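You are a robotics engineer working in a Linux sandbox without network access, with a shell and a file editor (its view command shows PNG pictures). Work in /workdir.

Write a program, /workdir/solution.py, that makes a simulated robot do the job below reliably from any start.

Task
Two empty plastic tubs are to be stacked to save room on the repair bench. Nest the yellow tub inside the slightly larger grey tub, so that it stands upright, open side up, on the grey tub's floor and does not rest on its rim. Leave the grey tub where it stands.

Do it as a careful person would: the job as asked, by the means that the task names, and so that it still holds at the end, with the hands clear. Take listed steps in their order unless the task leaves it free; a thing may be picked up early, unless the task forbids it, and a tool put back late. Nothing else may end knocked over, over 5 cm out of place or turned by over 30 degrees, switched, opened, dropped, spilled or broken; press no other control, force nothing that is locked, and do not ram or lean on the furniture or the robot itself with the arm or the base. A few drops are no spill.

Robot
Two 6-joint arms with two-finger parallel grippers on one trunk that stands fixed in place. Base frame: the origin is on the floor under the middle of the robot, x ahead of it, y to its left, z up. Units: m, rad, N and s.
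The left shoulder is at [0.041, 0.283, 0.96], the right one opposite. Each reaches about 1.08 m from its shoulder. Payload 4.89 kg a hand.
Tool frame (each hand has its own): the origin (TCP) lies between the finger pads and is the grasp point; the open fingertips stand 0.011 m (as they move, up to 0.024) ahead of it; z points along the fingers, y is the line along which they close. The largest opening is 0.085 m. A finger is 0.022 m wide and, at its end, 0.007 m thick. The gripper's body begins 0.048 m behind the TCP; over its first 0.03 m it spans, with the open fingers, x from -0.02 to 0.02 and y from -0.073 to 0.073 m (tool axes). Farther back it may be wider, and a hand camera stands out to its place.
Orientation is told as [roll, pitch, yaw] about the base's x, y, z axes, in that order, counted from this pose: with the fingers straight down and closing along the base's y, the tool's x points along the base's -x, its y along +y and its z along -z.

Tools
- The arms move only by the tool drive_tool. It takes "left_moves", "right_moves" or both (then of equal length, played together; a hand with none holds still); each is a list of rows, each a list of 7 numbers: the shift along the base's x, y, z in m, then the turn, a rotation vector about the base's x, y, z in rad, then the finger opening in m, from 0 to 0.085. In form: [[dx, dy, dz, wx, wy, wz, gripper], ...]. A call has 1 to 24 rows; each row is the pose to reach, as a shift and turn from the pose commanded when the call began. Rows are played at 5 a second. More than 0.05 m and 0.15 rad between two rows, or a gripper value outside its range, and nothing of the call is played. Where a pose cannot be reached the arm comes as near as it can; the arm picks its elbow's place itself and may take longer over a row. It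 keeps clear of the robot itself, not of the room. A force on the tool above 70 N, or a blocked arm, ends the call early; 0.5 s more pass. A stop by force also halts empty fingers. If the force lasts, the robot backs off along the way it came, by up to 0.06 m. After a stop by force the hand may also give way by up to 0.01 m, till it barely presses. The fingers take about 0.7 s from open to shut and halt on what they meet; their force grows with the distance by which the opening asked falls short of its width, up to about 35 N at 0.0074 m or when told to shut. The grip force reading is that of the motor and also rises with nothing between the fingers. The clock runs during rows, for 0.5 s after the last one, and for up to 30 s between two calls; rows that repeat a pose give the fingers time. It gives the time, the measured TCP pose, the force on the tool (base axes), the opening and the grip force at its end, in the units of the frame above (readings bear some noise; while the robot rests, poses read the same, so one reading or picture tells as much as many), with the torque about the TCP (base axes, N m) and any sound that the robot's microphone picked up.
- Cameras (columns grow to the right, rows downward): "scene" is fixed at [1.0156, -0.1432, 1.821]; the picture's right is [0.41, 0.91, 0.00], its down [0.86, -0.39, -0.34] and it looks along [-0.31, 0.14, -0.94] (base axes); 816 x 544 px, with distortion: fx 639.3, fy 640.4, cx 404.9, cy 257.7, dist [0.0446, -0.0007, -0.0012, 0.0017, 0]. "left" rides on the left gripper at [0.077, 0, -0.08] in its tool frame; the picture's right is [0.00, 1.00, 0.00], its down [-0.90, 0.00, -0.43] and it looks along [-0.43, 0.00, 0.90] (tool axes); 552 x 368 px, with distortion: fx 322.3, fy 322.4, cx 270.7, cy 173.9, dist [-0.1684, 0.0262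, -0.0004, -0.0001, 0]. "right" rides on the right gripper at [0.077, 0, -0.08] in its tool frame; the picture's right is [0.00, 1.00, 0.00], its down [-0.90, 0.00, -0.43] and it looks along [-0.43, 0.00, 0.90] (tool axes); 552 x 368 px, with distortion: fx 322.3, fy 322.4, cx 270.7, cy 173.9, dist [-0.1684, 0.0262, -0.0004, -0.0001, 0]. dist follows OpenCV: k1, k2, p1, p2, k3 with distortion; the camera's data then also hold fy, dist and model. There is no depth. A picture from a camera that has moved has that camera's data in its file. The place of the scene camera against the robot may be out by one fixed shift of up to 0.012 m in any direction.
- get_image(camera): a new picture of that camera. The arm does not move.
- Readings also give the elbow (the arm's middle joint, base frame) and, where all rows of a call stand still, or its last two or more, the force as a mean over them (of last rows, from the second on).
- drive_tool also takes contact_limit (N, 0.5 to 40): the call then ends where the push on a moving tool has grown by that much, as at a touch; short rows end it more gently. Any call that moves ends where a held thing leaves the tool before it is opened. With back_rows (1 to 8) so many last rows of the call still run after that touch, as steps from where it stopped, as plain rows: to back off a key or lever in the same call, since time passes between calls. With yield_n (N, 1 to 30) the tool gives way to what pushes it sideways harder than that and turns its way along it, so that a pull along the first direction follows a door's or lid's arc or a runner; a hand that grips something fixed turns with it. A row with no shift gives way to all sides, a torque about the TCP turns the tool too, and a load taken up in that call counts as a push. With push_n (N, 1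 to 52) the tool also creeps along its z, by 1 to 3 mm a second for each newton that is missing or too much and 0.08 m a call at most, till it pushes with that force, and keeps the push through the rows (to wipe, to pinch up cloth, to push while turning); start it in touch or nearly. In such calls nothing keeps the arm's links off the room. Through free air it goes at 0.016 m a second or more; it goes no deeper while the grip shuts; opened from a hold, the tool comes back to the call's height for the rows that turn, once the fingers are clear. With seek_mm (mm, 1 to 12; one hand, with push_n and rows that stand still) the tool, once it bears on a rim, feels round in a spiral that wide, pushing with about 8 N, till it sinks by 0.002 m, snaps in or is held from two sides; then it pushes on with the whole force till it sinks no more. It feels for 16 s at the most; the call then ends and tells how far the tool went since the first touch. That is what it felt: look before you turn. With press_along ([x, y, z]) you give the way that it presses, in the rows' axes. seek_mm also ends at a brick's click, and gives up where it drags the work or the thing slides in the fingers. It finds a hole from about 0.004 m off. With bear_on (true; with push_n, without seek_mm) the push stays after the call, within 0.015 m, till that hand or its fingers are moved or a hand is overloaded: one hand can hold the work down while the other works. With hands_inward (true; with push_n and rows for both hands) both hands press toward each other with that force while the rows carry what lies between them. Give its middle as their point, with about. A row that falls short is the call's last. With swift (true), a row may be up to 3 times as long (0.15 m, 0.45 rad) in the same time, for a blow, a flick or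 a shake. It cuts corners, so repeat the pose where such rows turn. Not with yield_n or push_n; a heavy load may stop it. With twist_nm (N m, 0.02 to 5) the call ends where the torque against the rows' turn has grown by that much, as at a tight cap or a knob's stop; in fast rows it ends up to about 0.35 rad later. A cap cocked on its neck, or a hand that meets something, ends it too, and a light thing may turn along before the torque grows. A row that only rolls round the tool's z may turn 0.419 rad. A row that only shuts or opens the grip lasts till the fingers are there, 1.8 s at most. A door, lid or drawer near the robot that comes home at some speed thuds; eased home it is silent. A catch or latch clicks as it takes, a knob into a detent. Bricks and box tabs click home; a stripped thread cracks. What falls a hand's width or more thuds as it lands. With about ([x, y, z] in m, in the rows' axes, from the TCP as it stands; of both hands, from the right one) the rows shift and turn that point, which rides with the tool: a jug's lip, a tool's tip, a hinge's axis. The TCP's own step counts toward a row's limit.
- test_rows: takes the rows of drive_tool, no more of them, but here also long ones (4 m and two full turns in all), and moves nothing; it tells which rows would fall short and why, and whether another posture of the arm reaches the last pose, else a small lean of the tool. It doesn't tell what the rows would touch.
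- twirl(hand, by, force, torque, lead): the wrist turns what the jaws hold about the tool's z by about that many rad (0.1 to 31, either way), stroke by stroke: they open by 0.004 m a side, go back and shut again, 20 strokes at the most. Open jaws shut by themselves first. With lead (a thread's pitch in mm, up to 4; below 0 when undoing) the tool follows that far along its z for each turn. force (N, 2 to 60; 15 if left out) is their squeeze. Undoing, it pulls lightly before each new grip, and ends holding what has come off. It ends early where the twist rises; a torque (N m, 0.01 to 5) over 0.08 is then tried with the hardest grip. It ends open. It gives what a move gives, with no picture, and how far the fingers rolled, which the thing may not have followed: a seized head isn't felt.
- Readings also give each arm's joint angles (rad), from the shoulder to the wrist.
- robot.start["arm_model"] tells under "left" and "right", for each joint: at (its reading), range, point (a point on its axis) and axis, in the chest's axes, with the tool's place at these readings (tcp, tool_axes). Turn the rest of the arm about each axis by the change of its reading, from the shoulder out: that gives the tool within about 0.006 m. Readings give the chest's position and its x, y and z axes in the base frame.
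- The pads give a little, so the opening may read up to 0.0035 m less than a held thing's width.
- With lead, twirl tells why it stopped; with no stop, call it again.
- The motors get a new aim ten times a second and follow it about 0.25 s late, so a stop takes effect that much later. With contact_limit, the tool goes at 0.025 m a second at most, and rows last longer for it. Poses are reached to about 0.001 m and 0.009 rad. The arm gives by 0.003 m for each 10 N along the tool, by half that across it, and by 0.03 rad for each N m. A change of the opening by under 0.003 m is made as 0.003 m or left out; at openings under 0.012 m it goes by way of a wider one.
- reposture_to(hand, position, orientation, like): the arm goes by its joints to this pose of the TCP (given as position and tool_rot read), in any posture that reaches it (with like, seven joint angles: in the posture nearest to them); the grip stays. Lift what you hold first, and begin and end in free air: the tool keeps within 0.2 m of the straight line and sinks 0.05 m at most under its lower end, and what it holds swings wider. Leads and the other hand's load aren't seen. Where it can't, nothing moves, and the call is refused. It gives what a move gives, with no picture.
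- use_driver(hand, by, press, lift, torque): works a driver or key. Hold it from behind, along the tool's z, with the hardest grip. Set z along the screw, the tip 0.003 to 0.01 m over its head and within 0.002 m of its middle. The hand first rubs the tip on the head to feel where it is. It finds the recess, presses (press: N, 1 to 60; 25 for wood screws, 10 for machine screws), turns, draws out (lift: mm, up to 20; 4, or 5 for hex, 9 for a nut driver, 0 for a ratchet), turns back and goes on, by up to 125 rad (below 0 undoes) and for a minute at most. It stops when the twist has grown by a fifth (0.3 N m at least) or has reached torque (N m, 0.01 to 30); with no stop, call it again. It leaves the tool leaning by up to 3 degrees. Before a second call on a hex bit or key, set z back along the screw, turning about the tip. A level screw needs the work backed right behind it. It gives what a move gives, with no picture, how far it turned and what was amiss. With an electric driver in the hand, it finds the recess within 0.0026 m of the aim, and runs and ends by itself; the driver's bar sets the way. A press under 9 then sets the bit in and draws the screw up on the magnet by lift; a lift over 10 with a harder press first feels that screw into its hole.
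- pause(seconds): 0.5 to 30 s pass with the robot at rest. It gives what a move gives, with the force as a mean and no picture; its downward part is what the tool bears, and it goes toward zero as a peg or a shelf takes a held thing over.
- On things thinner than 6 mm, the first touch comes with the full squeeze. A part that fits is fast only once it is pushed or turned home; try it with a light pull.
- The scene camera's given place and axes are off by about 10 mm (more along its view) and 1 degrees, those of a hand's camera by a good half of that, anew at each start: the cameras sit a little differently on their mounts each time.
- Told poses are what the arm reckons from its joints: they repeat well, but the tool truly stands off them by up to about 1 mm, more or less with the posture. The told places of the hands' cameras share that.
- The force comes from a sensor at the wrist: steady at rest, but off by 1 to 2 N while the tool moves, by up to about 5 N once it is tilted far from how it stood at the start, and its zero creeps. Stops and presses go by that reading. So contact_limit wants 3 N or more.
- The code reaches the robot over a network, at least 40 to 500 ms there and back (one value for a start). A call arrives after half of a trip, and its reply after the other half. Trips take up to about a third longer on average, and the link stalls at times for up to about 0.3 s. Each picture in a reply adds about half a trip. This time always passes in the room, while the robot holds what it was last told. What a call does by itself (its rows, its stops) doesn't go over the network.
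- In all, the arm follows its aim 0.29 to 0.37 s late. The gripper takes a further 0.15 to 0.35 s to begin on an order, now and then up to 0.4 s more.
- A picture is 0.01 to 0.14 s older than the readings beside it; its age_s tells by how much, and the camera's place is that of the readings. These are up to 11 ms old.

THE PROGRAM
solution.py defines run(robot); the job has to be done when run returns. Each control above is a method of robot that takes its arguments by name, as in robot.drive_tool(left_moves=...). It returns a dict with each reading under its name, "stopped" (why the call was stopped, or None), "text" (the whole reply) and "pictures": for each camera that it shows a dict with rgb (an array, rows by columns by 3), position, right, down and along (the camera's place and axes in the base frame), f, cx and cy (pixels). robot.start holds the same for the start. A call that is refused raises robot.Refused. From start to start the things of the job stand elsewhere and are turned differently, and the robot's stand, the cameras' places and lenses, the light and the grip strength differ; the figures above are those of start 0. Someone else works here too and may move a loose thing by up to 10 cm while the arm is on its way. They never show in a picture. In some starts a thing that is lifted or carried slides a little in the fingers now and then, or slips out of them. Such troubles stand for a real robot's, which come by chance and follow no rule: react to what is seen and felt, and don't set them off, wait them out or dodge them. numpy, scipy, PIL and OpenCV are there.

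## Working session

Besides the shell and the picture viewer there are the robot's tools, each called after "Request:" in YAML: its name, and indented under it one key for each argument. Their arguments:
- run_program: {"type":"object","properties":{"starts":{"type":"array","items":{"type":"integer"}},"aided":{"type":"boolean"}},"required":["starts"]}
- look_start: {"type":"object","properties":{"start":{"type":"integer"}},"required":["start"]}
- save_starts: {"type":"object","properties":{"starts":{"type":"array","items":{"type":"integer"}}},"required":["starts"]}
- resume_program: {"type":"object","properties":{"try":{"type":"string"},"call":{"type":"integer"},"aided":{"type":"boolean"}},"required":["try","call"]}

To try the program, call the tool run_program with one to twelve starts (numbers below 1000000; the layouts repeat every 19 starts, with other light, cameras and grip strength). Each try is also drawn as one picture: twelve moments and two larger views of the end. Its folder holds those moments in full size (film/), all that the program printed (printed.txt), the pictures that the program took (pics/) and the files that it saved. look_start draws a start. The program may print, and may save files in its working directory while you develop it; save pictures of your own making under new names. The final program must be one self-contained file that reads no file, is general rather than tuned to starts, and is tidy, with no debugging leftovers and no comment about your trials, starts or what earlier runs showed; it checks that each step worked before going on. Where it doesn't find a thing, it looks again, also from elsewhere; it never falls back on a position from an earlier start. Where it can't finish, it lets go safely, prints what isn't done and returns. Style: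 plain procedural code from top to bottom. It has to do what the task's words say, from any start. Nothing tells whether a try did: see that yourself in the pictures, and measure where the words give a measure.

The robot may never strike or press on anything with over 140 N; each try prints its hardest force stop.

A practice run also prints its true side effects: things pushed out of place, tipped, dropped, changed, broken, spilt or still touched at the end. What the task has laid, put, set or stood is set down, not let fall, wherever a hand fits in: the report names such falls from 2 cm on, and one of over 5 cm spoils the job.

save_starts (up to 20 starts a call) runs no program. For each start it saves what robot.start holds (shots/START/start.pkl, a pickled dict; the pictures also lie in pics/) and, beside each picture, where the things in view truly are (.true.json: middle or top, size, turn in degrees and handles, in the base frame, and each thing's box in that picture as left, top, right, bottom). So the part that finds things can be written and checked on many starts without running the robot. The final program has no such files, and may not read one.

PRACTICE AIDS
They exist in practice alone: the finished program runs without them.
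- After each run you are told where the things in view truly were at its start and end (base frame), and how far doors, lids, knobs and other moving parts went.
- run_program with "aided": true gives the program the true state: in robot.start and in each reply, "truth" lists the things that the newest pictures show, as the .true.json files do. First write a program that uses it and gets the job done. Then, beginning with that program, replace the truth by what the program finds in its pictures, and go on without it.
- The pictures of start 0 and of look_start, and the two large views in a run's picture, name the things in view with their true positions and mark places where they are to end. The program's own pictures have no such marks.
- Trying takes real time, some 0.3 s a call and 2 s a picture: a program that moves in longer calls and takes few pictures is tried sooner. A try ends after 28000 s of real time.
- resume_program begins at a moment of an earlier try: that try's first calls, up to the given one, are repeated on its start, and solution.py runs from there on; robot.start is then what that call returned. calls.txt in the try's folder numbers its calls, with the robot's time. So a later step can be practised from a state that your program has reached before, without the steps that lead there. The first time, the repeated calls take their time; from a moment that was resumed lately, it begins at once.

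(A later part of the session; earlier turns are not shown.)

```bash
cd /workdir && cmp solution.py dev/main.py && cat solution.py
```

```text
"""Nest the yellow tub inside the grey tub.

One hand pinches a wall of the yellow tub and carries it, while the other hand's camera and
the scene camera watch. Where no single arm reaches both tubs, the yellow tub is first set
down on a bare spot of the bench that the other arm reaches.

A pose is [x, y, z, roll, pitch, yaw] in the base frame, and a frame is its 4 x 4 matrix. A
tub's origin is its middle, with x along its length. A hand's frame is as the readings count
it: z points from the fingers to the wrist. A grip is the hand's frame in the tub's frame.
"""
import itertools

import cv2
import numpy as np
from scipy.linalg import block_diag
from scipy.ndimage import gaussian_filter1d, maximum_filter1d
from scipy.optimize import least_squares
from scipy.spatial import ConvexHull
from scipy.spatial.transform import Rotation

# The bench and the tubs (m).
BENCH = 0.88
SIZE = {"yellow": np.array([0.22, 0.18, 0.09]), "grey": np.array([0.30, 0.22, 0.08])}
WALL = 0.003

# Heights (m) of the carried tub's underside and of an empty hand as they pass over the tubs.
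CARRY_FOOT = BENCH + SIZE["grey"][2] + 0.035
ABOVE_RIMS = BENCH + 0.16

# The arms: foot of the left one, link lengths (m) and the wrist's range (rad).
SIDE = {"left": 1, "right": -1}
ARM_FOOT = np.array([0.06, 0.42, 0.96])
ARM_LENGTH, ARM_OFFSET, WRIST_LINK, HAND_LENGTH = 0.817, 0.134, 0.1, 0.242
WRIST_TURN = 3.0
CAMERA_LEAN = 0.445

# The grip on a wall (m).
GRIP_DEPTH = 0.013
WIDE, AJAR, SHUT = 0.085, 0.028, 0.0
HOVER = 0.06

# How far the cameras and the tubs may be from their assumed poses (m and rad).
CAMERAS = ("scene", "left", "right")
MOUNT_SLACK = np.repeat([0.008, 0.012, 0.004, 0.007, 0.004, 0.007], 3)
AS_TOLD = {"errors": np.zeros(len(MOUNT_SLACK)), "doubt": np.diag(MOUNT_SLACK ** 2)}
STANDING = np.array([0.1, 0.1, 0.002, 0.001, 0.001, 1])
HELD = np.array([0.01, 0.01, 0.01, 0.1, 0.1, 0.05])
LOOSE = np.array([0.1, 0.1, 0.1, 0.5, 0.5, 1])

# Where to search across a rim, and the cells of the maps of the bench (m).
OFFSETS = np.linspace(-0.04, 0.04, 161)
CELL = 0.005
GRID = np.stack(np.meshgrid(np.arange(0.4, 1.3, CELL), np.arange(-0.8, 0.9, CELL), indexing="ij"), -1)


# ---------------------------------------------------------------- geometry

def matrix(pose):
    frame = np.eye(4)
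    frame[:3, :3] = Rotation.from_euler("xyz", pose[3:]).as_matrix()
    frame[:3, 3] = pose[:3]
    return frame


def pose_of(frame):
    return np.r_[frame[:3, 3], Rotation.from_matrix(frame[:3, :3]).as_euler("xyz")]


def placed(frame, points):
    return points @ frame[:3, :3].T + frame[:3, 3]


def shifted(frame, shift):
    frame = frame.copy()
    frame[:3, 3] += shift
    return frame


def turned(frame, yaw):
    return frame @ matrix([0, 0, 0, 0, 0, yaw])


def apart(first, second):
    """Distance and angle between two frames."""
    cosine = (np.trace(first[:3, :3].T @ second[:3, :3]) - 1) / 2
    return np.linalg.norm(first[:3, 3] - second[:3, 3]), np.arccos(np.clip(cosine, -1, 1))


def lattice(*axes):
    return np.array(list(itertools.product(*axes)), float)


def standing(tub, x, y, yaw):
    return matrix([x, y, BENCH + SIZE[tub][2] / 2, 0, 0, yaw])


def stood(tub, frame):
    """The frame set level on the bench."""
    return standing(tub, *frame[:2, 3], pose_of(frame)[5])


def corners(tub):
    """The tub's corner points, two for each rounded corner."""
    signs = lattice([-1, 1], [-1, 1], [-1, 1])
    return np.vstack([signs * (SIZE[tub] / 2 - cut) for cut in ([0.005, 0, 0], [0, 0.005, 0])])


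def rim(tub, frame, count):
    """Points along the rim, this many to a side, and the way that the side runs at each."""
    ends = placed(frame, (SIZE[tub] - [WALL, WALL, 0]) / 2 * [[1, 1, 1], [-1, 1, 1], [-1, -1, 1], [1, -1, 1]])
    sides = np.repeat(np.roll(ends, -1, axis=0) - ends, count, axis=0)
    shares = np.tile(0.04 + 0.92 * (np.arange(count) + 0.5) / count, 4)
    return np.repeat(ends, count, axis=0) + shares[:, None] * sides, sides


def beyond(tub, frame, points):
    """How far points lie outside the tub's walls; negative inside."""
    local = (points - frame[:3, 3]) @ frame[:3, :2]
    return (np.abs(local) - SIZE[tub][:2] / 2).max(axis=-1)


def is_nested(yellow, grey):
    """Whether the yellow tub stands level, at the height of the grey tub's floor and within its walls."""
    height, lean = apart(yellow, stood("yellow", yellow))
    overhang = beyond("grey", grey, placed(yellow, corners("yellow"))).max()
    return height < 0.015 and lean < 0.08 and overhang < 0.006


# ---------------------------------------------------------------- pictures

def rays(view, pixels):
    """Pixels as undistorted directions (right, down) for each unit along the camera's axis."""
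    if not len(pixels):
        return np.zeros((0, 2))
    return cv2.undistortPointsIter(np.float64(pixels).reshape(-1, 1, 2), view["lens"], view["dist"],
                                   None, None, (cv2.TERM_CRITERIA_COUNT, 30, 0)).reshape(-1, 2)


def make_view(picture):
    """Sort a picture's pixels into yellow, grey and wood, and trace the borders between them."""
    rgb = np.float32(picture["rgb"])
    red, green, blue = cv2.split(cv2.GaussianBlur(rgb, (0, 0), 0.8))
    light = red + green + blue + 15
    warmth, redness = (green - blue) / light, (red - green) / light
    yellowness = warmth - 0.7 * redness
    wood = (yellowness < 0.09) & (warmth > 0.078) & (redness > 0.03)
    masks = {"yellow": (yellowness > 0.105) & (redness > 0.03) & (red - blue > 40), "grey": warmth < 0.078,
             "wood": wood & (light > 100), "lit wood": wood & (light > 220)}
    view = {"eye": np.array(picture["position"]),
            "axes": np.array([picture["right"], picture["down"], picture["along"]]),
            "lens": np.array([[picture["f"], 0, picture["cx"]],
                              [0, picture.get("fy", picture["f"]), picture["cy"]], [0, 0, 1]]),
            "dist": np.array(picture.get("dist", np.zeros(5)), float),
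            "shade": np.log(rgb + 25), "border": {}, "area": {}}
    speck = np.ones((3, 3), np.uint8)
    for name, mask in masks.items():
        view[name] = cv2.morphologyEx(np.uint8(mask), cv2.MORPH_OPEN, speck)
        view["area"][name] = rays(view, 6 * np.argwhere(view[name][::6, ::6])[:, ::-1])
    slope = np.hypot(*np.gradient(np.log(cv2.GaussianBlur(light, (0, 0), 1.0))))
    view["marks"] = (slope > 0.12) & (cv2.dilate(view["yellow"], speck, iterations=6) == 0)
    for tub, beside in (("yellow", 1 - view["yellow"]), ("grey", view["wood"])):
        lines = cv2.findContours(view[tub], cv2.RETR_LIST, cv2.CHAIN_APPROX_NONE)[0]
        pixels = np.vstack([line[::3, 0] for line in lines if len(line) > 60] + [np.zeros((0, 2), int)])
        view["border"][tub] = rays(view, pixels[cv2.dilate(beside, speck)[pixels[:, 1], pixels[:, 0]] > 0])
    return view


def look(robot):
    return [make_view(robot.get_image(camera=camera)["pictures"][camera]) for camera in CAMERAS]


def remounted(views, errors):
    """The views with each camera shifted and turned by its mounting error, told in its own axes."""
    return [{**view, "eye": view["eye"] + error[:3] @ view["axes"],
             "axes": Rotation.from_rotvec(-error[3:]).as_matrix() @ view["axes"]}
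            for view, error in zip(views, errors.reshape(-1, 6))]


def sighted(view, points):
    """The directions (right, down) in which the camera sees the points."""
    local = (points - view["eye"]) @ view["axes"].T
    return local[..., :2] / np.maximum(local[..., 2:], 0.02)


def sample(view, name, points):
    """An image's values where a table of points shows in it; NaN for those out of view."""
    x, y = np.moveaxis(np.clip(sighted(view, points), -2, 2), -1, 0)
    k1, k2, p1, p2, k3 = view["dist"]
    r2 = x * x + y * y
    bend = 1 + r2 * (k1 + r2 * (k2 + r2 * k3)) + 2 * (p1 * y + p2 * x)
    pixels = np.dstack([x * bend + p2 * r2, y * bend + p1 * r2, np.ones_like(x)]) @ view["lens"][:2].T
    image = np.float32(view[name])
    return cv2.remap(image, np.float32(pixels), None, cv2.INTER_LINEAR, borderValue=(np.nan,) * 3)


def outside(view, points, directions):
    """How far (m) the directions pass outside the outline of the points; negative inside."""
    sides = ConvexHull(sighted(view, points), qhull_options="QJ").equations
    depth = np.linalg.norm(points.mean(axis=0) - view["eye"])
    return depth * (directions @ sides[:, :2].T + sides[:, 2]).max(axis=1)


def grid_at(height):
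    return np.dstack([GRID, np.full(GRID.shape[:2], height)])


def shows(views, colours, points):
    """Which of a table of points show one of these colours in any of the views."""
    return np.any([sample(view, colour, points) > 0.5 for view in views for colour in colours], axis=0)


def clutter_map(views, yellow, grey):
    """The cells that are neither bare bench nor taken by one of the two tubs."""
    points = grid_at(BENCH)
    free = shows(views, ["wood"], points) | (beyond("yellow", yellow, points) < 0.03)
    return ~(free | (beyond("grey", grey, points) < 0.03))


# ---------------------------------------------------------------- finding the tubs

def guesses(views, tub, own, around, count):
    """Rough frames at which a standing tub best covers its own colours, with the others around it."""
    cells = grid_at(BENCH + SIZE[tub][2])
    votes = np.float32(np.where(shows(views, around, cells), -1, shows(views, own, cells)))
    steps = np.arange(-48, 49) * CELL
    offsets = lattice(steps, steps, [0]).reshape(len(steps), len(steps), 3)
    yaws = np.arange(24) * np.pi / 24
    scores = []
    for yaw in yaws:
        distance = beyond(tub, standing(tub, 0, 0, yaw), offsets)
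        inside, ring = np.float32(distance < 0), np.float32((distance > 0.01) & (distance < 0.04))
        template = inside / inside.sum() - 0.7 * ring / ring.sum()
        scores.append(cv2.filter2D(votes, -1, template, borderType=cv2.BORDER_CONSTANT))
    best, turn = np.max(scores, axis=0), np.argmax(scores, axis=0)
    found = []
    for _ in range(count):
        cell = np.unravel_index(best.argmax(), best.shape)
        found.append(standing(tub, *GRID[cell], yaws[turn[cell]]))
        best[np.linalg.norm(GRID - GRID[cell], axis=-1) < 0.15] = -np.inf
    return found


def fit_outline(views, mounts, tub, frame, slack):
    """Move a rough frame and the cameras, within their slack, till the tub's outline lies on its
    colour borders. Gives the frame and the cameras' mounting errors."""
    mount_slack = np.linalg.cholesky(mounts["doubt"])

    def unpack(steps):
        return frame @ matrix(steps[:6] * slack), mounts["errors"] + mount_slack @ steps[6:]

    def residuals(steps, width):
        moved, errors = unpack(steps)
        points = placed(moved, corners(tub))
        miss = np.concatenate([outside(view, points, view["border"][tub]) for view in remounted(views, errors)])
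        return np.r_[0.7 * miss / np.hypot(width, miss), steps]

    steps = np.zeros(6 + len(mount_slack))
    for width in (0.02, 0.007):
        steps = least_squares(residuals, steps, args=(width,), max_nfev=10, ftol=1e-3).x
    return unpack(steps)


def rim_lines(view, tub, frames):
    """For each stretch of the rim, how clear a line (0 to 1) runs beside it at each of the OFFSETS."""
    points, sides = rim(tub, frames[tub], 50)
    across = np.cross(points - view["eye"], sides)
    across /= np.linalg.norm(across, axis=1, keepdims=True)
    strips = points[:, None] + OFFSETS[:, None] * across[:, None]
    profiles = sample(view, "shade", strips).reshape(20, 10, -1, 3).mean(axis=1)
    slope = np.nan_to_num(np.linalg.norm(gaussian_filter1d(profiles, 1.5, axis=1, order=1), axis=-1))
    lines = slope ** 2 / (slope ** 2 + 0.008 ** 2 + (0.3 * slope.max(axis=1, keepdims=True)) ** 2)
    lines[slope < maximum_filter1d(slope, 7, axis=1)] = 0
    colour = maximum_filter1d(sample(view, tub, strips[5::10]) > 0.5, 5, axis=1)
    far = (across @ frames[tub][:3, 2] > 0)[5::10, None]
    # Beyond a far rim the tub's colour ends; a line with more of it behind is less likely the rim.
    inner = far & np.roll(colour, -8, axis=1) & np.roll(colour, -14, axis=1)
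    lines[inner] *= 0.3 if tub == "yellow" else 0.6
    if tub == "yellow":
        lines *= maximum_filter1d(colour, 9, axis=1)
    elif "yellow" in frames:
        sight = placed(np.linalg.inv(frames["yellow"]), np.linspace(strips[5::10], view["eye"], 60)[1:30])
        hidden = np.all(np.abs(sight) < SIZE["yellow"] / 2 + 0.004, axis=-1).any(axis=0)
        lines[hidden] = 0
    return lines


def rim_shifts(views, frames, new_views, new_frames):
    """How far across itself each stretch of each rim seems to shift as cameras and tubs change."""
    shifts = []
    for tub, (view, new_view) in itertools.product(frames, zip(views, new_views)):
        middles, sides = rim(tub, frames[tub], 5)
        across = np.cross(middles - view["eye"], sides)
        local = (rim(tub, new_frames[tub], 5)[0] - new_view["eye"]) @ new_view["axes"].T
        seeming = view["eye"] + local @ view["axes"]
        shifts.append(np.sum((seeming - middles) * across, axis=1) / np.linalg.norm(across, axis=1))
    return np.concatenate(shifts)


def settle(lines, effect, expected, trust, change, width):
    """Draw the stretches onto the lines near them, against the trust in the expected change.
    Gives the score, the change, the trust in it, and which stretches lie on a line."""
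    stretch, place = np.nonzero(lines > 0.2)
    effect = effect[stretch]
    for width in np.geomspace(width, 0.0015, 10):
        miss = OFFSETS[place] - effect @ change
        pull = lines[stretch, place] * np.exp(-0.5 * (miss / width) ** 2)
        total = np.bincount(stretch, pull, len(lines)) + 0.1
        weighted = effect.T * 0.3 * pull / total[stretch] / width ** 2
        new_trust = trust + weighted @ effect
        change = change + np.linalg.solve(new_trust, weighted @ miss - trust @ (change - expected))
    score = np.log(np.minimum(total, 1)).sum() - (change - expected) @ trust @ (change - expected)
    return score, change, new_trust, total > 0.4


def fit_rims(views, mounts, rough, errors):
    """Fit the rims of the tubs, each given as a rough frame and its slack, to the lines in the
    pictures. The cameras' mounting errors are fitted along with them, beginning at these errors."""
    count = 6 * len(rough)
    expected = np.r_[np.zeros(count), mounts["errors"]]
    trust = block_diag(*[np.diag(slack ** -2) for _, slack in rough.values()], np.linalg.inv(mounts["doubt"]))
    spread = np.r_[np.minimum(np.diag(trust)[:count] ** -0.5, 0.006), np.diag(mounts["doubt"]) ** 0.5]
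    scatter = np.random.default_rng(0).normal(size=(40, len(spread))) * np.linspace(0, 1.5, 40)[:, None] * spread

    def unpack(values):
        frames = {tub: rough[tub][0] @ matrix(pose) for tub, pose in zip(rough, values.reshape(-1, 6))}
        return remounted(views, values[count:]), frames

    values = np.r_[np.zeros(count), errors]
< truncated lines 330-427 >
... tub, fit in fits.items() if fit}


# ---------------------------------------------------------------- planning

def other(hand):
    return "left" if hand == "right" else "right"


def posture(hand, frame):
    """The hand's heading, counted on as the wrist turns, and how much reach (m) the arm has to spare."""
    up = frame[:3, 2]
    wrist = frame[:3, 3] + HAND_LENGTH * up - ARM_FOOT * [1, SIDE[hand], 1]
    radius = np.hypot(wrist[0], wrist[1])
    bearing = np.arctan2(wrist[1], wrist[0]) + SIDE[hand] * np.arcsin(min(ARM_OFFSET / radius, 1))
    ahead = np.array([np.cos(bearing), np.sin(bearing), 0])
    link = ahead * up[2] - [0, 0, ahead @ up]
    link /= np.linalg.norm(link)
    turn = np.arctan2(-frame[:3, 1] @ link, frame[:3, 0] @ link)
    forearm_end = wrist - WRIST_LINK * link
    stretch = np.hypot(forearm_end @ ahead, forearm_end[2])
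    return bearing + turn, min(ARM_LENGTH - stretch, 0.15 * (WRIST_TURN - abs(turn)), radius - 0.28, up[2] - 0.62)


def spare_reach(hand, frame):
    return posture(hand, frame)[1]


def hand_pose(hand, frame):
    """The frame as a pose whose yaw follows the wrist, so that no path crosses the wrist's stop."""
    pose = pose_of(frame)
    pose[5] += 2 * np.pi * np.rint((posture(hand, frame)[0] - pose[5]) / (2 * np.pi))
    return pose


def watch_frame(hand, point, keep_off=None):
    """A frame on the hand's own side from which its camera looks down at the point."""
    back = np.array([0.5, 0.75 * SIDE[hand]]) - point[:2]
    back /= np.linalg.norm(back)
    for distance in np.arange(0.25, 0.7, 0.04):
        pitch = CAMERA_LEAN - np.arctan2(distance + 0.1, 1.32 - point[2])
        frame = matrix([*(point[:2] + distance * back), 1.28, 0, pitch, np.arctan2(-back[1], -back[0])])
        roomy = keep_off is None or np.linalg.norm(frame[:2, 3] - keep_off[:2, 3]) > 0.28
        if roomy and spare_reach(hand, frame) > 0.02:
            break
    return frame


def wall_grips():
    """Grips on each wall with their costs, cheapest first. Leaning along the wall lengthens the reach."""
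    grips = []
    leans, off_middle = (0, 0.25, -0.25, 0.44, 0.6), (0, 0.045, -0.045)
    for wall, way, lean, along in itertools.product(range(4), (1, -1), leans, off_middle):
        place = [(SIZE["yellow"][wall % 2] - WALL) / 2, along, SIZE["yellow"][2] / 2 - GRIP_DEPTH]
        grip = turned(np.eye(4), wall * np.pi / 2) @ matrix([*place, 0, lean, way * np.pi / 2])
        grips.append((2 * lean ** 2 + (lean < 0) * 0.2 + (lean > 0.5) * 4 + (along != 0) * 6, grip))
    return sorted(grips, key=lambda item: item[0])


FINGERS = lattice([-0.012, 0, 0.012], [-0.024, -0.019, -0.014, 0.014, 0.019, 0.024], np.linspace(-0.026, 0.04, 7))
FOOTPRINT = lattice(np.linspace(-0.5, 0.5, 9), np.linspace(-0.5, 0.5, 7), [0]) * (SIZE["yellow"] + 0.03)


def lifted(yellow):
    """The yellow tub's frame, raised straight up till it clears the grey tub's rim."""
    return shifted(yellow, [0, 0, max(CARRY_FOOT - placed(yellow, corners("yellow"))[:, 2].min(), 0)])


def can_hold(hand, grip, yellow, grey, spare):
    """Whether the hand reaches this grip, set down and lifted, with its fingers off the grey tub."""
    if spare_reach(hand, yellow @ grip) < spare or spare_reach(hand, lifted(yellow) @ grip) < spare:
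        return False
    fingers = placed(yellow @ grip, FINGERS)
    low = fingers[fingers[:, 2] < BENCH + SIZE["grey"][2] + 0.004]
    return not np.any(np.abs(beyond("grey", grey, low) + WALL / 2) < 0.006)


def cluttered(clutter, points):
    cells = np.clip(np.rint((points[:, :2] - GRID[0, 0]) / CELL).astype(int), 0, np.array(clutter.shape) - 1)
    return clutter[cells[:, 0], cells[:, 1]].mean()


def nest_goals(grey):
    """The two ways round in which the yellow tub stands in the middle of the grey one, at no cost."""
    nest = shifted(stood("yellow", grey), [0, 0, WALL])
    return [(0, nest), (0, turned(nest, np.pi))]


def staging_goals(grey, clutter):
    """Bare spots on the bench from which one arm can nest the tub with ease, with their costs."""
    easy = [(hand, grip) for hand in SIDE for cost, grip in wall_grips() if cost < 0.5
            and any(can_hold(hand, grip, nest, grey, 0.03) for _, nest in nest_goals(grey))]
    goals = []
    for x, y, yaw in lattice(np.arange(0.66, 0.92, 0.03), np.arange(-0.3, 0.31, 0.03), np.arange(4) * np.pi / 4):
        spot = standing("yellow", x, y, yaw)
        footprint = placed(spot, FOOTPRINT)
        if (beyond("grey", grey, footprint).min() > 0.025 and cluttered(clutter, footprint) < 0.02
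                and any(can_hold(hand, grip, spot, grey, 0.05) for hand, grip in easy)):
            goals += [(2 * apart(spot, grey)[0], frame) for frame in (spot, turned(spot, np.pi))]
    return goals


def best_goal(hand, grip, goals, state, spare):
    """The cost and the frame of the goal with the shortest, least turning and clearest carry."""
    start = hand_pose(hand, state["yellow"] @ grip)
    options = []
    for cost, goal in goals:
        if can_hold(hand, grip, goal, state["grey"], spare):
            end = hand_pose(hand, goal @ grip)
            options.append((cost + 0.3 * abs(end[5] - start[5]) + apart(state["yellow"], goal)[0], end, goal))
    best = (np.inf, None)
    for cost, end, goal in sorted(options, key=lambda option: option[0])[:6]:
        swept = [placed(matrix(pose) @ np.linalg.inv(grip), FOOTPRINT) for pose in np.linspace(start, end, 10)]
        cost += 10 * cluttered(state["clutter"], np.vstack(swept))
        if cost < best[0]:
            best = (cost, goal)
    return best


def choose_grip(state):
    """The best hand and grip that take the tub to the nest, else to a staging spot; or None."""
    yellow, grey, clutter = state["yellow"], state["grey"], state["clutter"]
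    best_cost, best = np.inf, None
    for extra, spare, staged in ((0, 0.025, False), (2.5, 0.025, True), (7, 0.008, False), (8, 0.008, True)):
        if best_cost < extra:
            break
        goals = staging_goals(grey, clutter) if staged else nest_goals(grey)
        for (cost, grip), hand in itertools.product(wall_grips(), SIDE):
            frame = yellow @ grip
            cost += extra + 2 * cluttered(clutter, placed(frame, FINGERS * [2, 2, 0]))
            cost += sum(apart(frame, tried)[0] < 0.03 for tried in state["failed"]) ** 2
            if cost < best_cost and can_hold(hand, grip, yellow, grey, spare):
                cost += best_goal(hand, grip, goals, state, max(spare, 0.015))[0]
                if cost < best_cost:
                    best_cost, best = cost, (hand, grip)
    return best


# ---------------------------------------------------------------- moving

def measured(state, hand):
    return matrix(np.r_[state["reply"][hand + "_position"], state["reply"][hand + "_tool_rot"]])


def holds(state, hand):
    return state["opening"][hand] == SHUT and 0.001 < state["reply"][hand + "_opening"] < 0.012


def move(robot, state, targets, speed=0.2, **options):
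    """Move the hands straight to their target frames. True if they all arrived unstopped."""
    paths = {hand: (hand_pose(hand, state["aim"][hand]), hand_pose(hand, frame)) for hand, frame in targets.items()}
    count = 1 + int(max(max(np.linalg.norm((end - start)[:3]) / (speed / 5), np.abs(end - start)[3:].sum() / 0.12)
                        for start, end in paths.values()))
    for first in range(0, count, 24):
        moves = {}
        for hand, (start, end) in paths.items():
            frames = [matrix(pose) for pose in np.linspace(start, end, count + 1)[first + 1:first + 25]]
            aim = state["aim"][hand]
            moves[hand + "_moves"] = [np.r_[frame[:3, 3] - aim[:3, 3],
                                            Rotation.from_matrix(frame[:3, :3] @ aim[:3, :3].T).as_rotvec(),
                                            state["opening"][hand]].tolist() for frame in frames]
            state["aim"][hand] = frames[-1]
        state["reply"] = robot.drive_tool(**moves, **options)
        gaps = [apart(state["aim"][hand], measured(state, hand)) for hand in targets]
        if state["reply"]["stopped"] or any(distance > 0.006 or angle > 0.06 for distance, angle in gaps):
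            state["aim"].update({hand: measured(state, hand) for hand in targets})
            return False
    return True


def set_fingers(robot, state, hand, opening):
    state["opening"][hand] = opening
    move(robot, state, {hand: state["aim"][hand]})


def withdraw(robot, state, hand):
    """Let go of the wall and draw the fingers up out of the tub. True if they came clear."""
    for _ in range(3):
        set_fingers(robot, state, hand, AJAR)
        frame = state["aim"][hand]
        move(robot, state, {hand: shifted(frame, [0, 0, max(ABOVE_RIMS - frame[2, 3], 0.05)])}, speed=0.1)
        if measured(state, hand)[2, 3] > ABOVE_RIMS - 0.03:
            return True
    return False


def lower(robot, state, hand, depth):
    """Lower the held tub till it meets something, by this depth at most. True at a touch."""
    arrived = move(robot, state, {hand: shifted(state["aim"][hand], [0, 0, -depth])}, speed=0.05, contact_limit=4)
    return not arrived and bool(state["reply"]["stopped"]) and holds(state, hand)


# ---------------------------------------------------------------- the job

def survey(robot, state):
    """Look at both tubs with the hands clear, from further places if need be. Gives those not found."""
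    state["opening"] = {hand: WIDE for hand in SIDE}
    for x, y in ((0.8, 0.2), (0.9, 0.05), (0.8, 0.45), (1.05, 0.25)):
        points = [np.array([x, side * y, BENCH]) if state[tub] is None else state[tub][:3, 3]
                  for tub, side in zip(SIZE, (1, -1))]
        points.sort(key=lambda point: -point[1])
        move(robot, state, {hand: watch_frame(hand, point) for hand, point in zip(SIDE, points)})
        views = look(robot)
        scores = locate(views, state, hands_clear=True)
        missing = [tub for tub in SIZE if scores.get(tub, 0) < 18]
        if not missing:
            state["clutter"] = clutter_map(views, state["yellow"], state["grey"])
            break
        state.update({tub: None for tub in missing}, mounts=AS_TOLD)
    return missing


def pinch(robot, state, hand, grip):
    """Go over the yellow tub's wall, look again and pinch it. Gives what went wrong, or None."""
    planned = state["yellow"]
    hover = planned @ shifted(grip, [0, 0, HOVER])
    state["opening"][hand] = AJAR
    high = shifted(hover, [0, 0, max(ABOVE_RIMS - hover[2, 3], 0)])
    if not move(robot, state, {hand: high, other(hand): watch_frame(other(hand), planned[:3, 3], hover)}):
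        return "the hand did not get over the wall"
    if "yellow" not in locate(look(robot), state):
        return "the yellow tub was lost from sight"
    yellow = state["yellow"]
    distance, angle = apart(yellow, planned)
    if distance > 0.02 or angle > 0.15 or not can_hold(hand, grip, yellow, state["grey"], 0.002):
        return "a tub is not where it was"
    if not (move(robot, state, {hand: yellow @ shifted(grip, [0, 0, 0.05])})
            and move(robot, state, {hand: yellow @ grip}, speed=0.05, contact_limit=5)):
        return "the fingers met something on the way down"
    set_fingers(robot, state, hand, SHUT)
    if not holds(state, hand):
        return "the fingers missed the wall"
    return None


def carry(robot, state, hand, grip):
    """Lift the tub over its goal, line it up by sight and set it down. Gives what went wrong, or None."""
    origin = state["yellow"]
    move(robot, state, {hand: lifted(origin) @ grip}, speed=0.1)
    for _ in range(10):
        if not holds(state, hand):
            return "the tub slipped out of the fingers"
        state["yellow"] = measured(state, hand) @ np.linalg.inv(grip)
        seen = len(locate(look(robot), state, held=True)) == len(SIZE)
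        grip = np.linalg.inv(state["yellow"]) @ measured(state, hand)
        goal = best_goal(hand, grip, nest_goals(state["grey"]), state, 0.005)[1]
        if goal is None:
            goal = best_goal(hand, grip, staging_goals(state["grey"], state["clutter"]), state, 0.012)[1]
        if goal is None:
            break
        over = lifted(goal)
        distance, angle = apart(state["yellow"], over)
        targets = {hand: over @ grip}
        if distance > 0.03 or not seen:
            targets[other(hand)] = watch_frame(other(hand), goal[:3, 3] + [0, 0, 0.06], targets[hand])
        if not move(robot, state, targets, speed=0.12) or not seen or distance > 0.008 or angle > 0.06:
            continue
        touched = lower(robot, state, hand, over[2, 3] - goal[2, 3] + 0.02)
        if touched and apart(measured(state, hand), goal @ grip)[0] < 0.02:
            state["yellow"] = goal
            return None
        if holds(state, hand):
            move(robot, state, {hand: over @ grip}, speed=0.1)
    if holds(state, hand):
        move(robot, state, {hand: lifted(origin) @ grip}, speed=0.12)
        lower(robot, state, hand, 0.15)
    return "the tub could not be lined up with a place to set it down"


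def nest_tub(robot, state):
    """Work till the tub is seen to be nested. Gives what is left undone, or None."""
    locate([make_view(robot.start["pictures"][camera]) for camera in CAMERAS], state, hands_clear=True)
    state["mounts"] = AS_TOLD
    for tries_left in range(25, -1, -1):
        missing = survey(robot, state)
        if missing:
            return "the %s tub was not found" % " tub and the ".join(missing)
        if is_nested(state["yellow"], state["grey"]):
            return None
        if not tries_left:
            return "the yellow tub is not inside the grey tub after several tries"
        choice = choose_grip(state)
        if choice is None:
            return "no wall of the yellow tub can be reached"
        hand, grip = choice
        tried = state["yellow"] @ grip
        trouble = pinch(robot, state, hand, grip)
        if trouble:
            state["failed"].append(tried)
        else:
            trouble = carry(robot, state, hand, grip)
        if trouble:
            print("Looking again: %s." % trouble)
        if not withdraw(robot, state, hand):
            return "the %s hand could not be drawn clear of the tubs" % hand


def run(robot):
    state = {"reply": robot.start, "opening": {hand: WIDE for hand in SIDE},
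             "yellow": None, "grey": None, "mounts": AS_TOLD, "failed": []}
    state["aim"] = {hand: measured(state, hand) for hand in SIDE}
    try:
        undone = nest_tub(robot, state)
    except robot.Refused as refusal:
        undone = "the tubs are not nested, as a move was refused (%s)" % refusal
        for hand in SIDE:
            state["aim"][hand] = measured(state, hand)
            if holds(state, hand):
                lower(robot, state, hand, 0.15)
                withdraw(robot, state, hand)
    print("Not done: %s." % undone if undone else "Done: the yellow tub stands on the grey tub's floor.")
```

```bash
cd /workdir && ls runs | tail -30; cat runs/009_start108/printed.txt; cat runs/009_start108/calls.txt
```

```text
005_start8
005_start9
006_start1
006_start10
006_start5
006_start6
006_start8
006_start9
007_start12
007_start14
007_start15
007_start16
007_start17
007_start18
008_start13
008_start18
008_start2
008_start3
009_start100
009_start101
009_start102
009_start103
009_start104
009_start105
009_start106
009_start107
009_start108
009_start109
009_start110
009_start111
Looking again: the hand did not get over the wall.
Looking again: the hand did not get over the wall.
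Looking again: the hand did not get over the wall.
Done: the yellow tub stands on the grey tub's floor.
1 6.0 s drive_tool
2 6.5 s get_image
3 7.3 s get_image
4 8.1 s get_image
5 16.1 s drive_tool
6 17.7 s drive_tool
7 19.9 s drive_tool
8 24.2 s drive_tool
9 24.7 s get_image
10 25.6 s get_image
11 26.4 s get_image
12 32.7 s drive_tool
13 34.1 s drive_tool
14 35.4 s drive_tool
15 39.6 s drive_tool
16 40.1 s get_image
17 40.9 s get_image
18 41.6 s get_image
19 48.2 s drive_tool
20 49.5 s drive_tool
21 50.9 s drive_tool
22 55.0 s drive_tool
23 55.5 s get_image
24 56.3 s get_image
25 57.0 s get_image
26 62.7 s drive_tool
27 63.3 s get_image
28 64.1 s get_image
29 64.8 s get_image
30 67.8 s drive_tool
31 71.0 s drive_tool
32 73.0 s drive_tool
33 75.4 s drive_tool
34 75.9 s get_image
35 76.7 s get_image
36 77.5 s get_image
37 82.0 s drive_tool
38 82.5 s get_image
39 83.3 s get_image
40 84.2 s get_image
41 87.3 s drive_tool
42 93.4 s drive_tool
43 95.2 s drive_tool
44 97.3 s drive_tool
45 100.6 s drive_tool
46 101.2 s get_image
47 102.1 s get_image
48 102.8 s get_image
49 109.1 s drive_tool
50 109.7 s get_image
51 110.5 s get_image
52 111.3 s get_image
53 115.4 s drive_tool
54 118.5 s drive_tool
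55 120.5 s drive_tool
56 122.9 s drive_tool
57 123.4 s get_image
58 124.3 s get_image
59 125.2 s get_image
60 131.6 s drive_tool
61 132.1 s get_image
62 132.9 s get_image
63 133.8 s get_image
64 136.4 s drive_tool
65 142.4 s drive_tool
66 144.3 s drive_tool
67 146.5 s drive_tool
68 152.1 s drive_tool
69 152.9 s get_image
70 153.6 s get_image
71 154.5 s get_image
```

```bash
cd /workdir && cat dev/wrap.py; ls runs/009_start108 runs/009_start108/film; sed -n 328,430p solution.py
```

```text
# ======== practice wrapper ========
import pickle, time
_run, _locate, _choose, _move, _against, _fit = run, locate, choose_grip, move, against, fit_rims
_L = {"T": {}, "pics": {}, "log": [], "t": 0, "j": []}
class _R:
    def __init__(s, r): s.r = r; s.start = r.start; s.Refused = r.Refused; s.note(r.start)
    def note(s, o):
        for t in o.get("truth", []): _L["T"][t["name"]] = t
        _L["pics"].update(o.get("pictures", {})); _L["t"] = o.get("t", _L["t"])
    def __getattr__(s, n):
        def f(**k):
            o = getattr(s.r, n)(**k); s.note(o); return o
        return f
def _err(F, t):
    if F is None: return "None"
    p = pose_of(F); s = "%s t%.1f y%.1f" % (np.round(p[:3], 3), np.degrees(np.arccos(min(F[2, 2], 1))), np.degrees(p[5]))
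    if t:
        c = t.get("centre") or [*t["top"][:2], 0.92]
        s += " ERR %s %.1f tt%s" % (np.round((p[:3] - c) * 1000).astype(int), (np.degrees(p[5]) - t["yaw"] + 90) % 180 - 90, t.get("tilt"))
    return s
def fit_rims(*a):
    _L["f"] = _fit(*a); return _L["f"]
def against(views, tub, frame):
    o = _against(views, tub, frame); _L["j"].append((tub[0], _L["f"]["support"][tub], o)); return o
def locate(views, state, held=False, hands_clear=False):
    t0 = time.process_time(); _L["j"] = []; y, g, m = state["yellow"], state["grey"], state["mounts"]
    o = _locate(views, state, held, hands_clear)
    b = [max([j for j in _L["j"] if j[0] == c] or [(c, 0, 0)], key=lambda j: j[1] * (1 - 5 * j[2])) for c in "yg"]
    print("[%.0f] LOC%d%s %s Y %s | G %s | %.1fs" % (_L["t"], len(_L["log"]), " held" if held else "", "/".join("%s%.0f" % (k[0], v) for k, v in o.items()), _err(state["yellow"], _L["T"].get("frets tub")), _err(state["grey"], _L["T"].get("scrap tape tub")), time.process_time() - t0))
    _L["log"].append(dict(pics=dict(_L["pics"]), T=dict(_L["T"]), y=y, g=g, mounts=m, held=held, clear=hands_clear))
    return o
def choose_grip(state):
    t0 = time.process_time(); o = _choose(state)
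    print("   PLAN", o and (o[0], np.round(pose_of(o[1]), 3)), "%.1fs" % (time.process_time() - t0)); return o
def move(robot, state, targets, speed=0.2, **k):
    ok = _move(robot, state, targets, speed, **k); r = state["reply"]
    if not ok:
        print("   MOVE!", {h: (np.round(pose_of(t), 3).tolist(), r[h + "_position"], r[h + "_opening"], r[h + "_force"]) for h, t in targets.items()}, (r["stopped"] or "")[:70])
    return ok
def run(robot):
    try: _run(_R(robot))
    finally: pickle.dump(_L["log"], open("log.pkl", "wb"))
runs/009_start108:
calls.txt
film
film.png
pics
printed.txt
solution.py

runs/009_start108/film:
00_0s.png
01_16s.png
02_25s.png
03_40s.png
04_56s.png
05_71s.png
06_82s.png
07_101s.png
08_110s.png
09_132s.png
10_142s.png
11_155s.png
    values = np.r_[np.zeros(count), errors]
    for width, starts in ((0.005, scatter), (0.003, scatter[:1])):
        seen, frames = unpack(values)
        lines = np.vstack([rim_lines(view, tub, frames) for tub in frames for view in seen])
        nudges = 1e-4 * np.eye(len(values))
        effect = np.array([rim_shifts(seen, frames, *unpack(values + nudge)) for nudge in nudges]).T / 1e-4
        results = [settle(lines, effect, expected - values, trust, start, width) for start in starts]
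        _, change, new_trust, on_line = max(results, key=lambda result: result[0])
        values = values + change
    seen, frames = unpack(values)
    doubt = np.linalg.inv(new_trust)[count:, count:] + np.diag((0.15 * MOUNT_SLACK) ** 2)
    return {"views": seen, "frames": frames, "mounts": {"errors": values[count:], "doubt": doubt},
            "support": dict(zip(frames, on_line.reshape(len(frames), -1).sum(axis=1)))}


def against(views, tub, frame):
    """The share of the pixels in and around the tub whose colour speaks against this frame."""
    wrong, right = 0, 1
    whole = placed(frame, corners(tub))
    mouth = whole[corners(tub)[:, 2] > 0]
    for view in views:
        wrong += np.sum(outside(view, mouth, view["area"]["lit wood"]) < -0.004)
        distance = outside(view, whole, view["area"]["yellow"])
        right += np.sum(distance < 0)
        if tub == "yellow":
            wrong += np.sum((distance > 0.004) & (distance < 0.15))
        else:
            right += np.sum(outside(view, whole, view["area"]["grey"]) < 0)
    return wrong / (wrong + right)


def likeness(views, frame):
    """1 for a plain tub with bench on opposite sides; less for a box with controls or for the floor."""
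    patch = placed(frame, lattice(np.linspace(-0.1, 0.1, 41), np.linspace(-0.07, 0.07, 29), [SIZE["grey"][2] / 2]))
    marks = [sample(view, "marks", patch[None]) for view in views]
    marked = min([np.nanmean(values) for values in marks if np.isnan(values).mean() < 0.4] + [0.1])
    rings = placed(frame, rim("grey", np.eye(4), 10)[0] * [[[1.2, 1.25, -1]], [[1.2, 1.25, 1]]])
    bench = shows(views, ["wood", "yellow"], rings).any(axis=0)
    flanked = np.mean(bench & np.roll(bench, len(bench) // 2))
    return min(0.2 + 3 * flanked, 1) / (1 + marked / 0.03)


def best_fit(views, mounts, tub, starts, slack, beside, weigh=None):
    """Fit the tub from each start, along with any tub beside it; give the fit best borne out, or None."""
    fits = []
    for frame, errors in starts:
        fit = fit_rims(views, mounts, {**beside, tub: (frame, slack)}, errors)
        fit["slack"], fit["against"] = slack, against(fit["views"], tub, fit["frames"][tub])
        if fit["support"][tub] >= 14 and fit["against"] < 0.09:
            fit["score"] = fit["support"][tub] * (1 - 5 * fit["against"])
            if weigh:
                fit["score"] *= weigh(fit["views"], fit["frames"][tub])
            fits.append(fit)
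    return max(fits, key=lambda fit: fit["score"], default=None)


def find_yellow(views, mounts, last, held):
    """Fit the yellow tub as it is held, or else as standing; if that fits badly, at any lean."""
    guess = guesses(remounted(views, mounts["errors"]), "yellow", ["yellow"], ["wood"], 1)[0]
    if held:
        starts = [(last, mounts["errors"]), fit_outline(views, mounts, "yellow", last, LOOSE)]
    else:
        frames = [guess, turned(guess, np.pi / 2)] + ([] if last is None else [stood("yellow", last)])
        starts = [fit_outline(views, mounts, "yellow", frame, STANDING) for frame in frames]
    fit = best_fit(views, mounts, "yellow", starts, HELD if held else STANDING, {})
    if fit and fit["against"] < 0.02:
        return fit
    leans = ((0, 0), (0.4, 0), (-0.4, 0), (0, 0.4), (0, -0.4))
    starts = [fit_outline(views, mounts, "yellow", guess @ matrix([0, 0, 0.05, *lean, yaw]), LOOSE)
              for lean, yaw in itertools.product(leans, np.arange(4) * np.pi / 4)]
    leaning = best_fit(views, mounts, "yellow", starts, LOOSE, {})
    return leaning if leaning and (not fit or leaning["score"] > 1.15 * fit["score"]) else fit


def find_grey(views, mounts, last, yellow_fit, hands_clear):
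    """Fit the grey tub, together with the yellow one: near where it last stood, if that is known."""
    known = yellow_fit["mounts"] if yellow_fit else mounts
    beside = {"yellow": (yellow_fit["frames"]["yellow"], yellow_fit["slack"])} if yellow_fit else {}
    seen = remounted(views, known["errors"])
    frames = (guesses(seen, "grey", ["grey"], ["wood", "yellow"], 3)
              + guesses(seen, "grey", ["grey", "yellow"], ["wood"], 2))
    if last is not None:
        frames = [last] + [frame for frame in frames if apart(frame, last)[0] < 0.15]
    frames += [fit_outline(views, known, "grey", frame, STANDING)[0] for frame in frames]
    starts = [(stood("grey", frame), known["errors"]) for frame in frames]
    return best_fit(views, mounts, "grey", starts, STANDING, beside, likeness if hands_clear else None)


def locate(views, state, held=False, hands_clear=False):
    """Bring the tubs' frames in the state up to date. Gives a score for each tub that was found."""
    last = state["yellow"]
    fits = {"yellow": find_yellow(views, state["mounts"], last, held)}
    fits["grey"] = find_grey(views, state["mounts"], state["grey"], fits["yellow"], hands_clear)
    fit = fits["grey"] or fits["yellow"]
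    if fit:
        state.update(fit["frames"], mounts=fit["mounts"])
    if last is not None and state["yellow"][:3, 0] @ last[:3, 0] < 0:
        state["yellow"] = turned(state["yellow"], np.pi)
    return {tub: fit["score"] for tub, fit in fits.items() if fit}


# ---------------------------------------------------------------- planning
```

View /workdir/runs/009_start108/film.png

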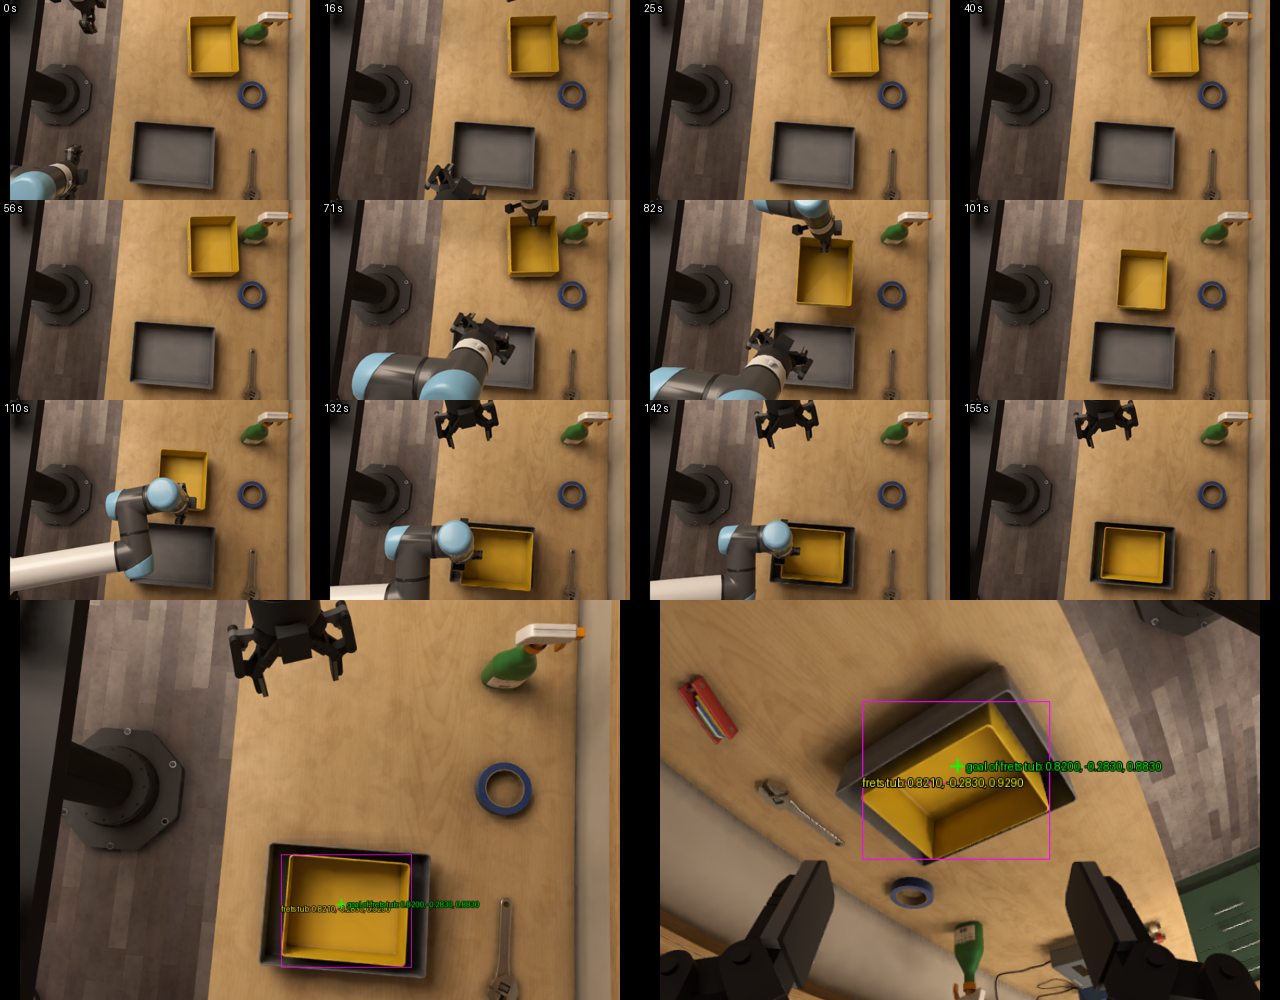

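```bash
cd /workdir/dev && cp main.py main_009.py && sed -i 's/(r\["stopped"\] or "")\[:70\])/(r["stopped"] or "")[:200], r["text"][:900])/' wrap.py && cat main.py wrap.py > ../solution.py
```

```text
(no output)
```

Request:
run_program:
  starts: [108]
  aided: true

```text
start 108: the program ran to its end; ended at 148 s after 71 calls; force stops 0; side effects: none; picture: runs/010_start108/film.png
truly, at the start (base frame, m): frets tub middle [0.947, 0.139, 0.925], turned -85.0 degrees; scrap tape tub top [0.82, -0.283, 0.883], turned -180.0 degrees; scrap tape tub middle [0.82, -0.283, 0.92], turned -180.0 degrees
truly, at the end (base frame, m): frets tub middle [0.82, -0.285, 0.929], turned 180.0 degrees; scrap tape tub top [0.82, -0.283, 0.883], turned 180.0 degrees
truly, parts that move: valve tester power switch turns from -7 (shut) to 7 (open) degrees: -7 at the start, -7 to -7 on the way, -7 at the end; valve tester test key slides from 0 (shut) to 3 (open) mm: -0 at the start, -0 to -0 on the way, -0 at the end; polish spray trigger turns from 0 (shut) to 20 (open) degrees: -0 at the start, -0 to -0 on the way, -0 at the end
ce: 0.0
right_joint angles: [-0.031, 0.426, 0.0, 0.768, 1.333, 1.236, -1.145]
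right_elbow: [0.2351, -0.418, 1.3469]
left joints allow a turn about the tool's z of: [3.142, -2.793]
chest position: [0.0, -0.0001, 0.9601]
chest axes: [[1.0, 0.0, -0.0001], [0.0, 1.0, 0.0], [0.0001, 0.0, 1.0]]
stopped in row 13 (left hand): the force on the tool changed by as much as was asked; the commanded pose now lies on the row's line, as
[98] LOC8 y57/g56 Y [ 0.84  -0.001  0.923] t0.0 y90.2 ERR [ 3  0 -2] 0.2 tt0 | G [ 0.823 -0.285  0.92 ] t0.0 y-0.1 ERR [ 3 -2  0] -0.1 ttNone | 1.5s
   PLAN ('right', array([-0.108,  0.   ,  0.032,  0.   , -0.25 , -1.571])) 0.0s
[105] LOC9 y41/g38 Y [ 0.84  -0.003  0.923] t0.0 y90.0 ERR [ 3 -2 -2] 0.0 tt0 | G [ 0.822 -0.286  0.92 ] t0.0 y-0.2 ERR [ 2 -3  0] -0.2 tt0 | 1.5s
[118] LOC10 held y39/g31 Y [ 0.841 -0.005  1.039] t0.5 y89.5 ERR [ 3 -2 -1] -0.5 tt0 | G [ 0.823 -0.287  0.92 ] t0.0 y-0.2 ERR [ 3 -4  0] -0.2 tt0 | 1.0s
[126] LOC11 held y35/g24 Y [ 0.826 -0.287  1.041] t0.7 y-1.1 ERR [ 1 -3 -1] -1.1 tt1 | G [ 0.821 -0.287  0.92 ] t0.0 y-0.4 ERR [ 1 -4  0] -0.4 tt0 | 1.0s
   MOVE! {'right': ([0.712, -0.287, 0.939, 0.005, -0.246, -1.572], [0.7115, -0.2872, 0.9594], 0.0032, [0.2, 0.1, -1.5])} stopped in row 13 (right hand): the force on the tool changed by as much as was asked; the commanded pose now lies on the row's line, as far along as the tool got t: 136.0
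left_position: [0.7246, 0.0281, 1.28]
left_tool_rot: [0.002, -0.469, -1.276]
left_force: [-0.3, -1.5, -0.2]
left_moment: [0.14, -0.03, 0.03]
left_opening: 0.085
left_grasp_force: 0.1
left_joint angles: [0.232, 0.548, 0.0, 0.635, 1.435, 1.171, -0.991]
left_elbow: [0.2739, 0.3619, 1.3229]
right_position: [0.7115, -0.2872, 0.9594]
right_tool_rot: [0.009, -0.251, -1.583]
right_force: [0.2, 0.1, -1.5]
right_moment: [0.01, 0.34, 0.01]
right_opening: 0.0032
right_grasp_force: 32.3
right_joint angles: [0.089, 0.485, 0.0, 1.45, 1.92, 1.822, 1.674]
right_elbow: [0.2572, -0.3951, 1.3359]
right joints allow a turn about the tool's z of: [1.396, -4.712]
chest position: [0.0, -0.0001, 0.9601]
chest axes: [[1.0, 0.0, -0.0001], [0.0, 1.0, 0.0], [0.0001, 0.0, 1.0]]
stopped in row 13 (right hand): the force on the tool changed by as much as was asked; the commanded pose now lies on the row's line
[146] LOC12 y59/g54 Y [ 0.822 -0.288  0.928] t0.0 y-0.6 ERR [ 2 -3 -1] -0.6 tt0 | G [ 0.821 -0.286  0.92 ] t0.0 y-0.1 ERR [ 1 -3  0] -0.1 ttNone | 1.1s
Done: the yellow tub stands on the grey tub's floor.
```

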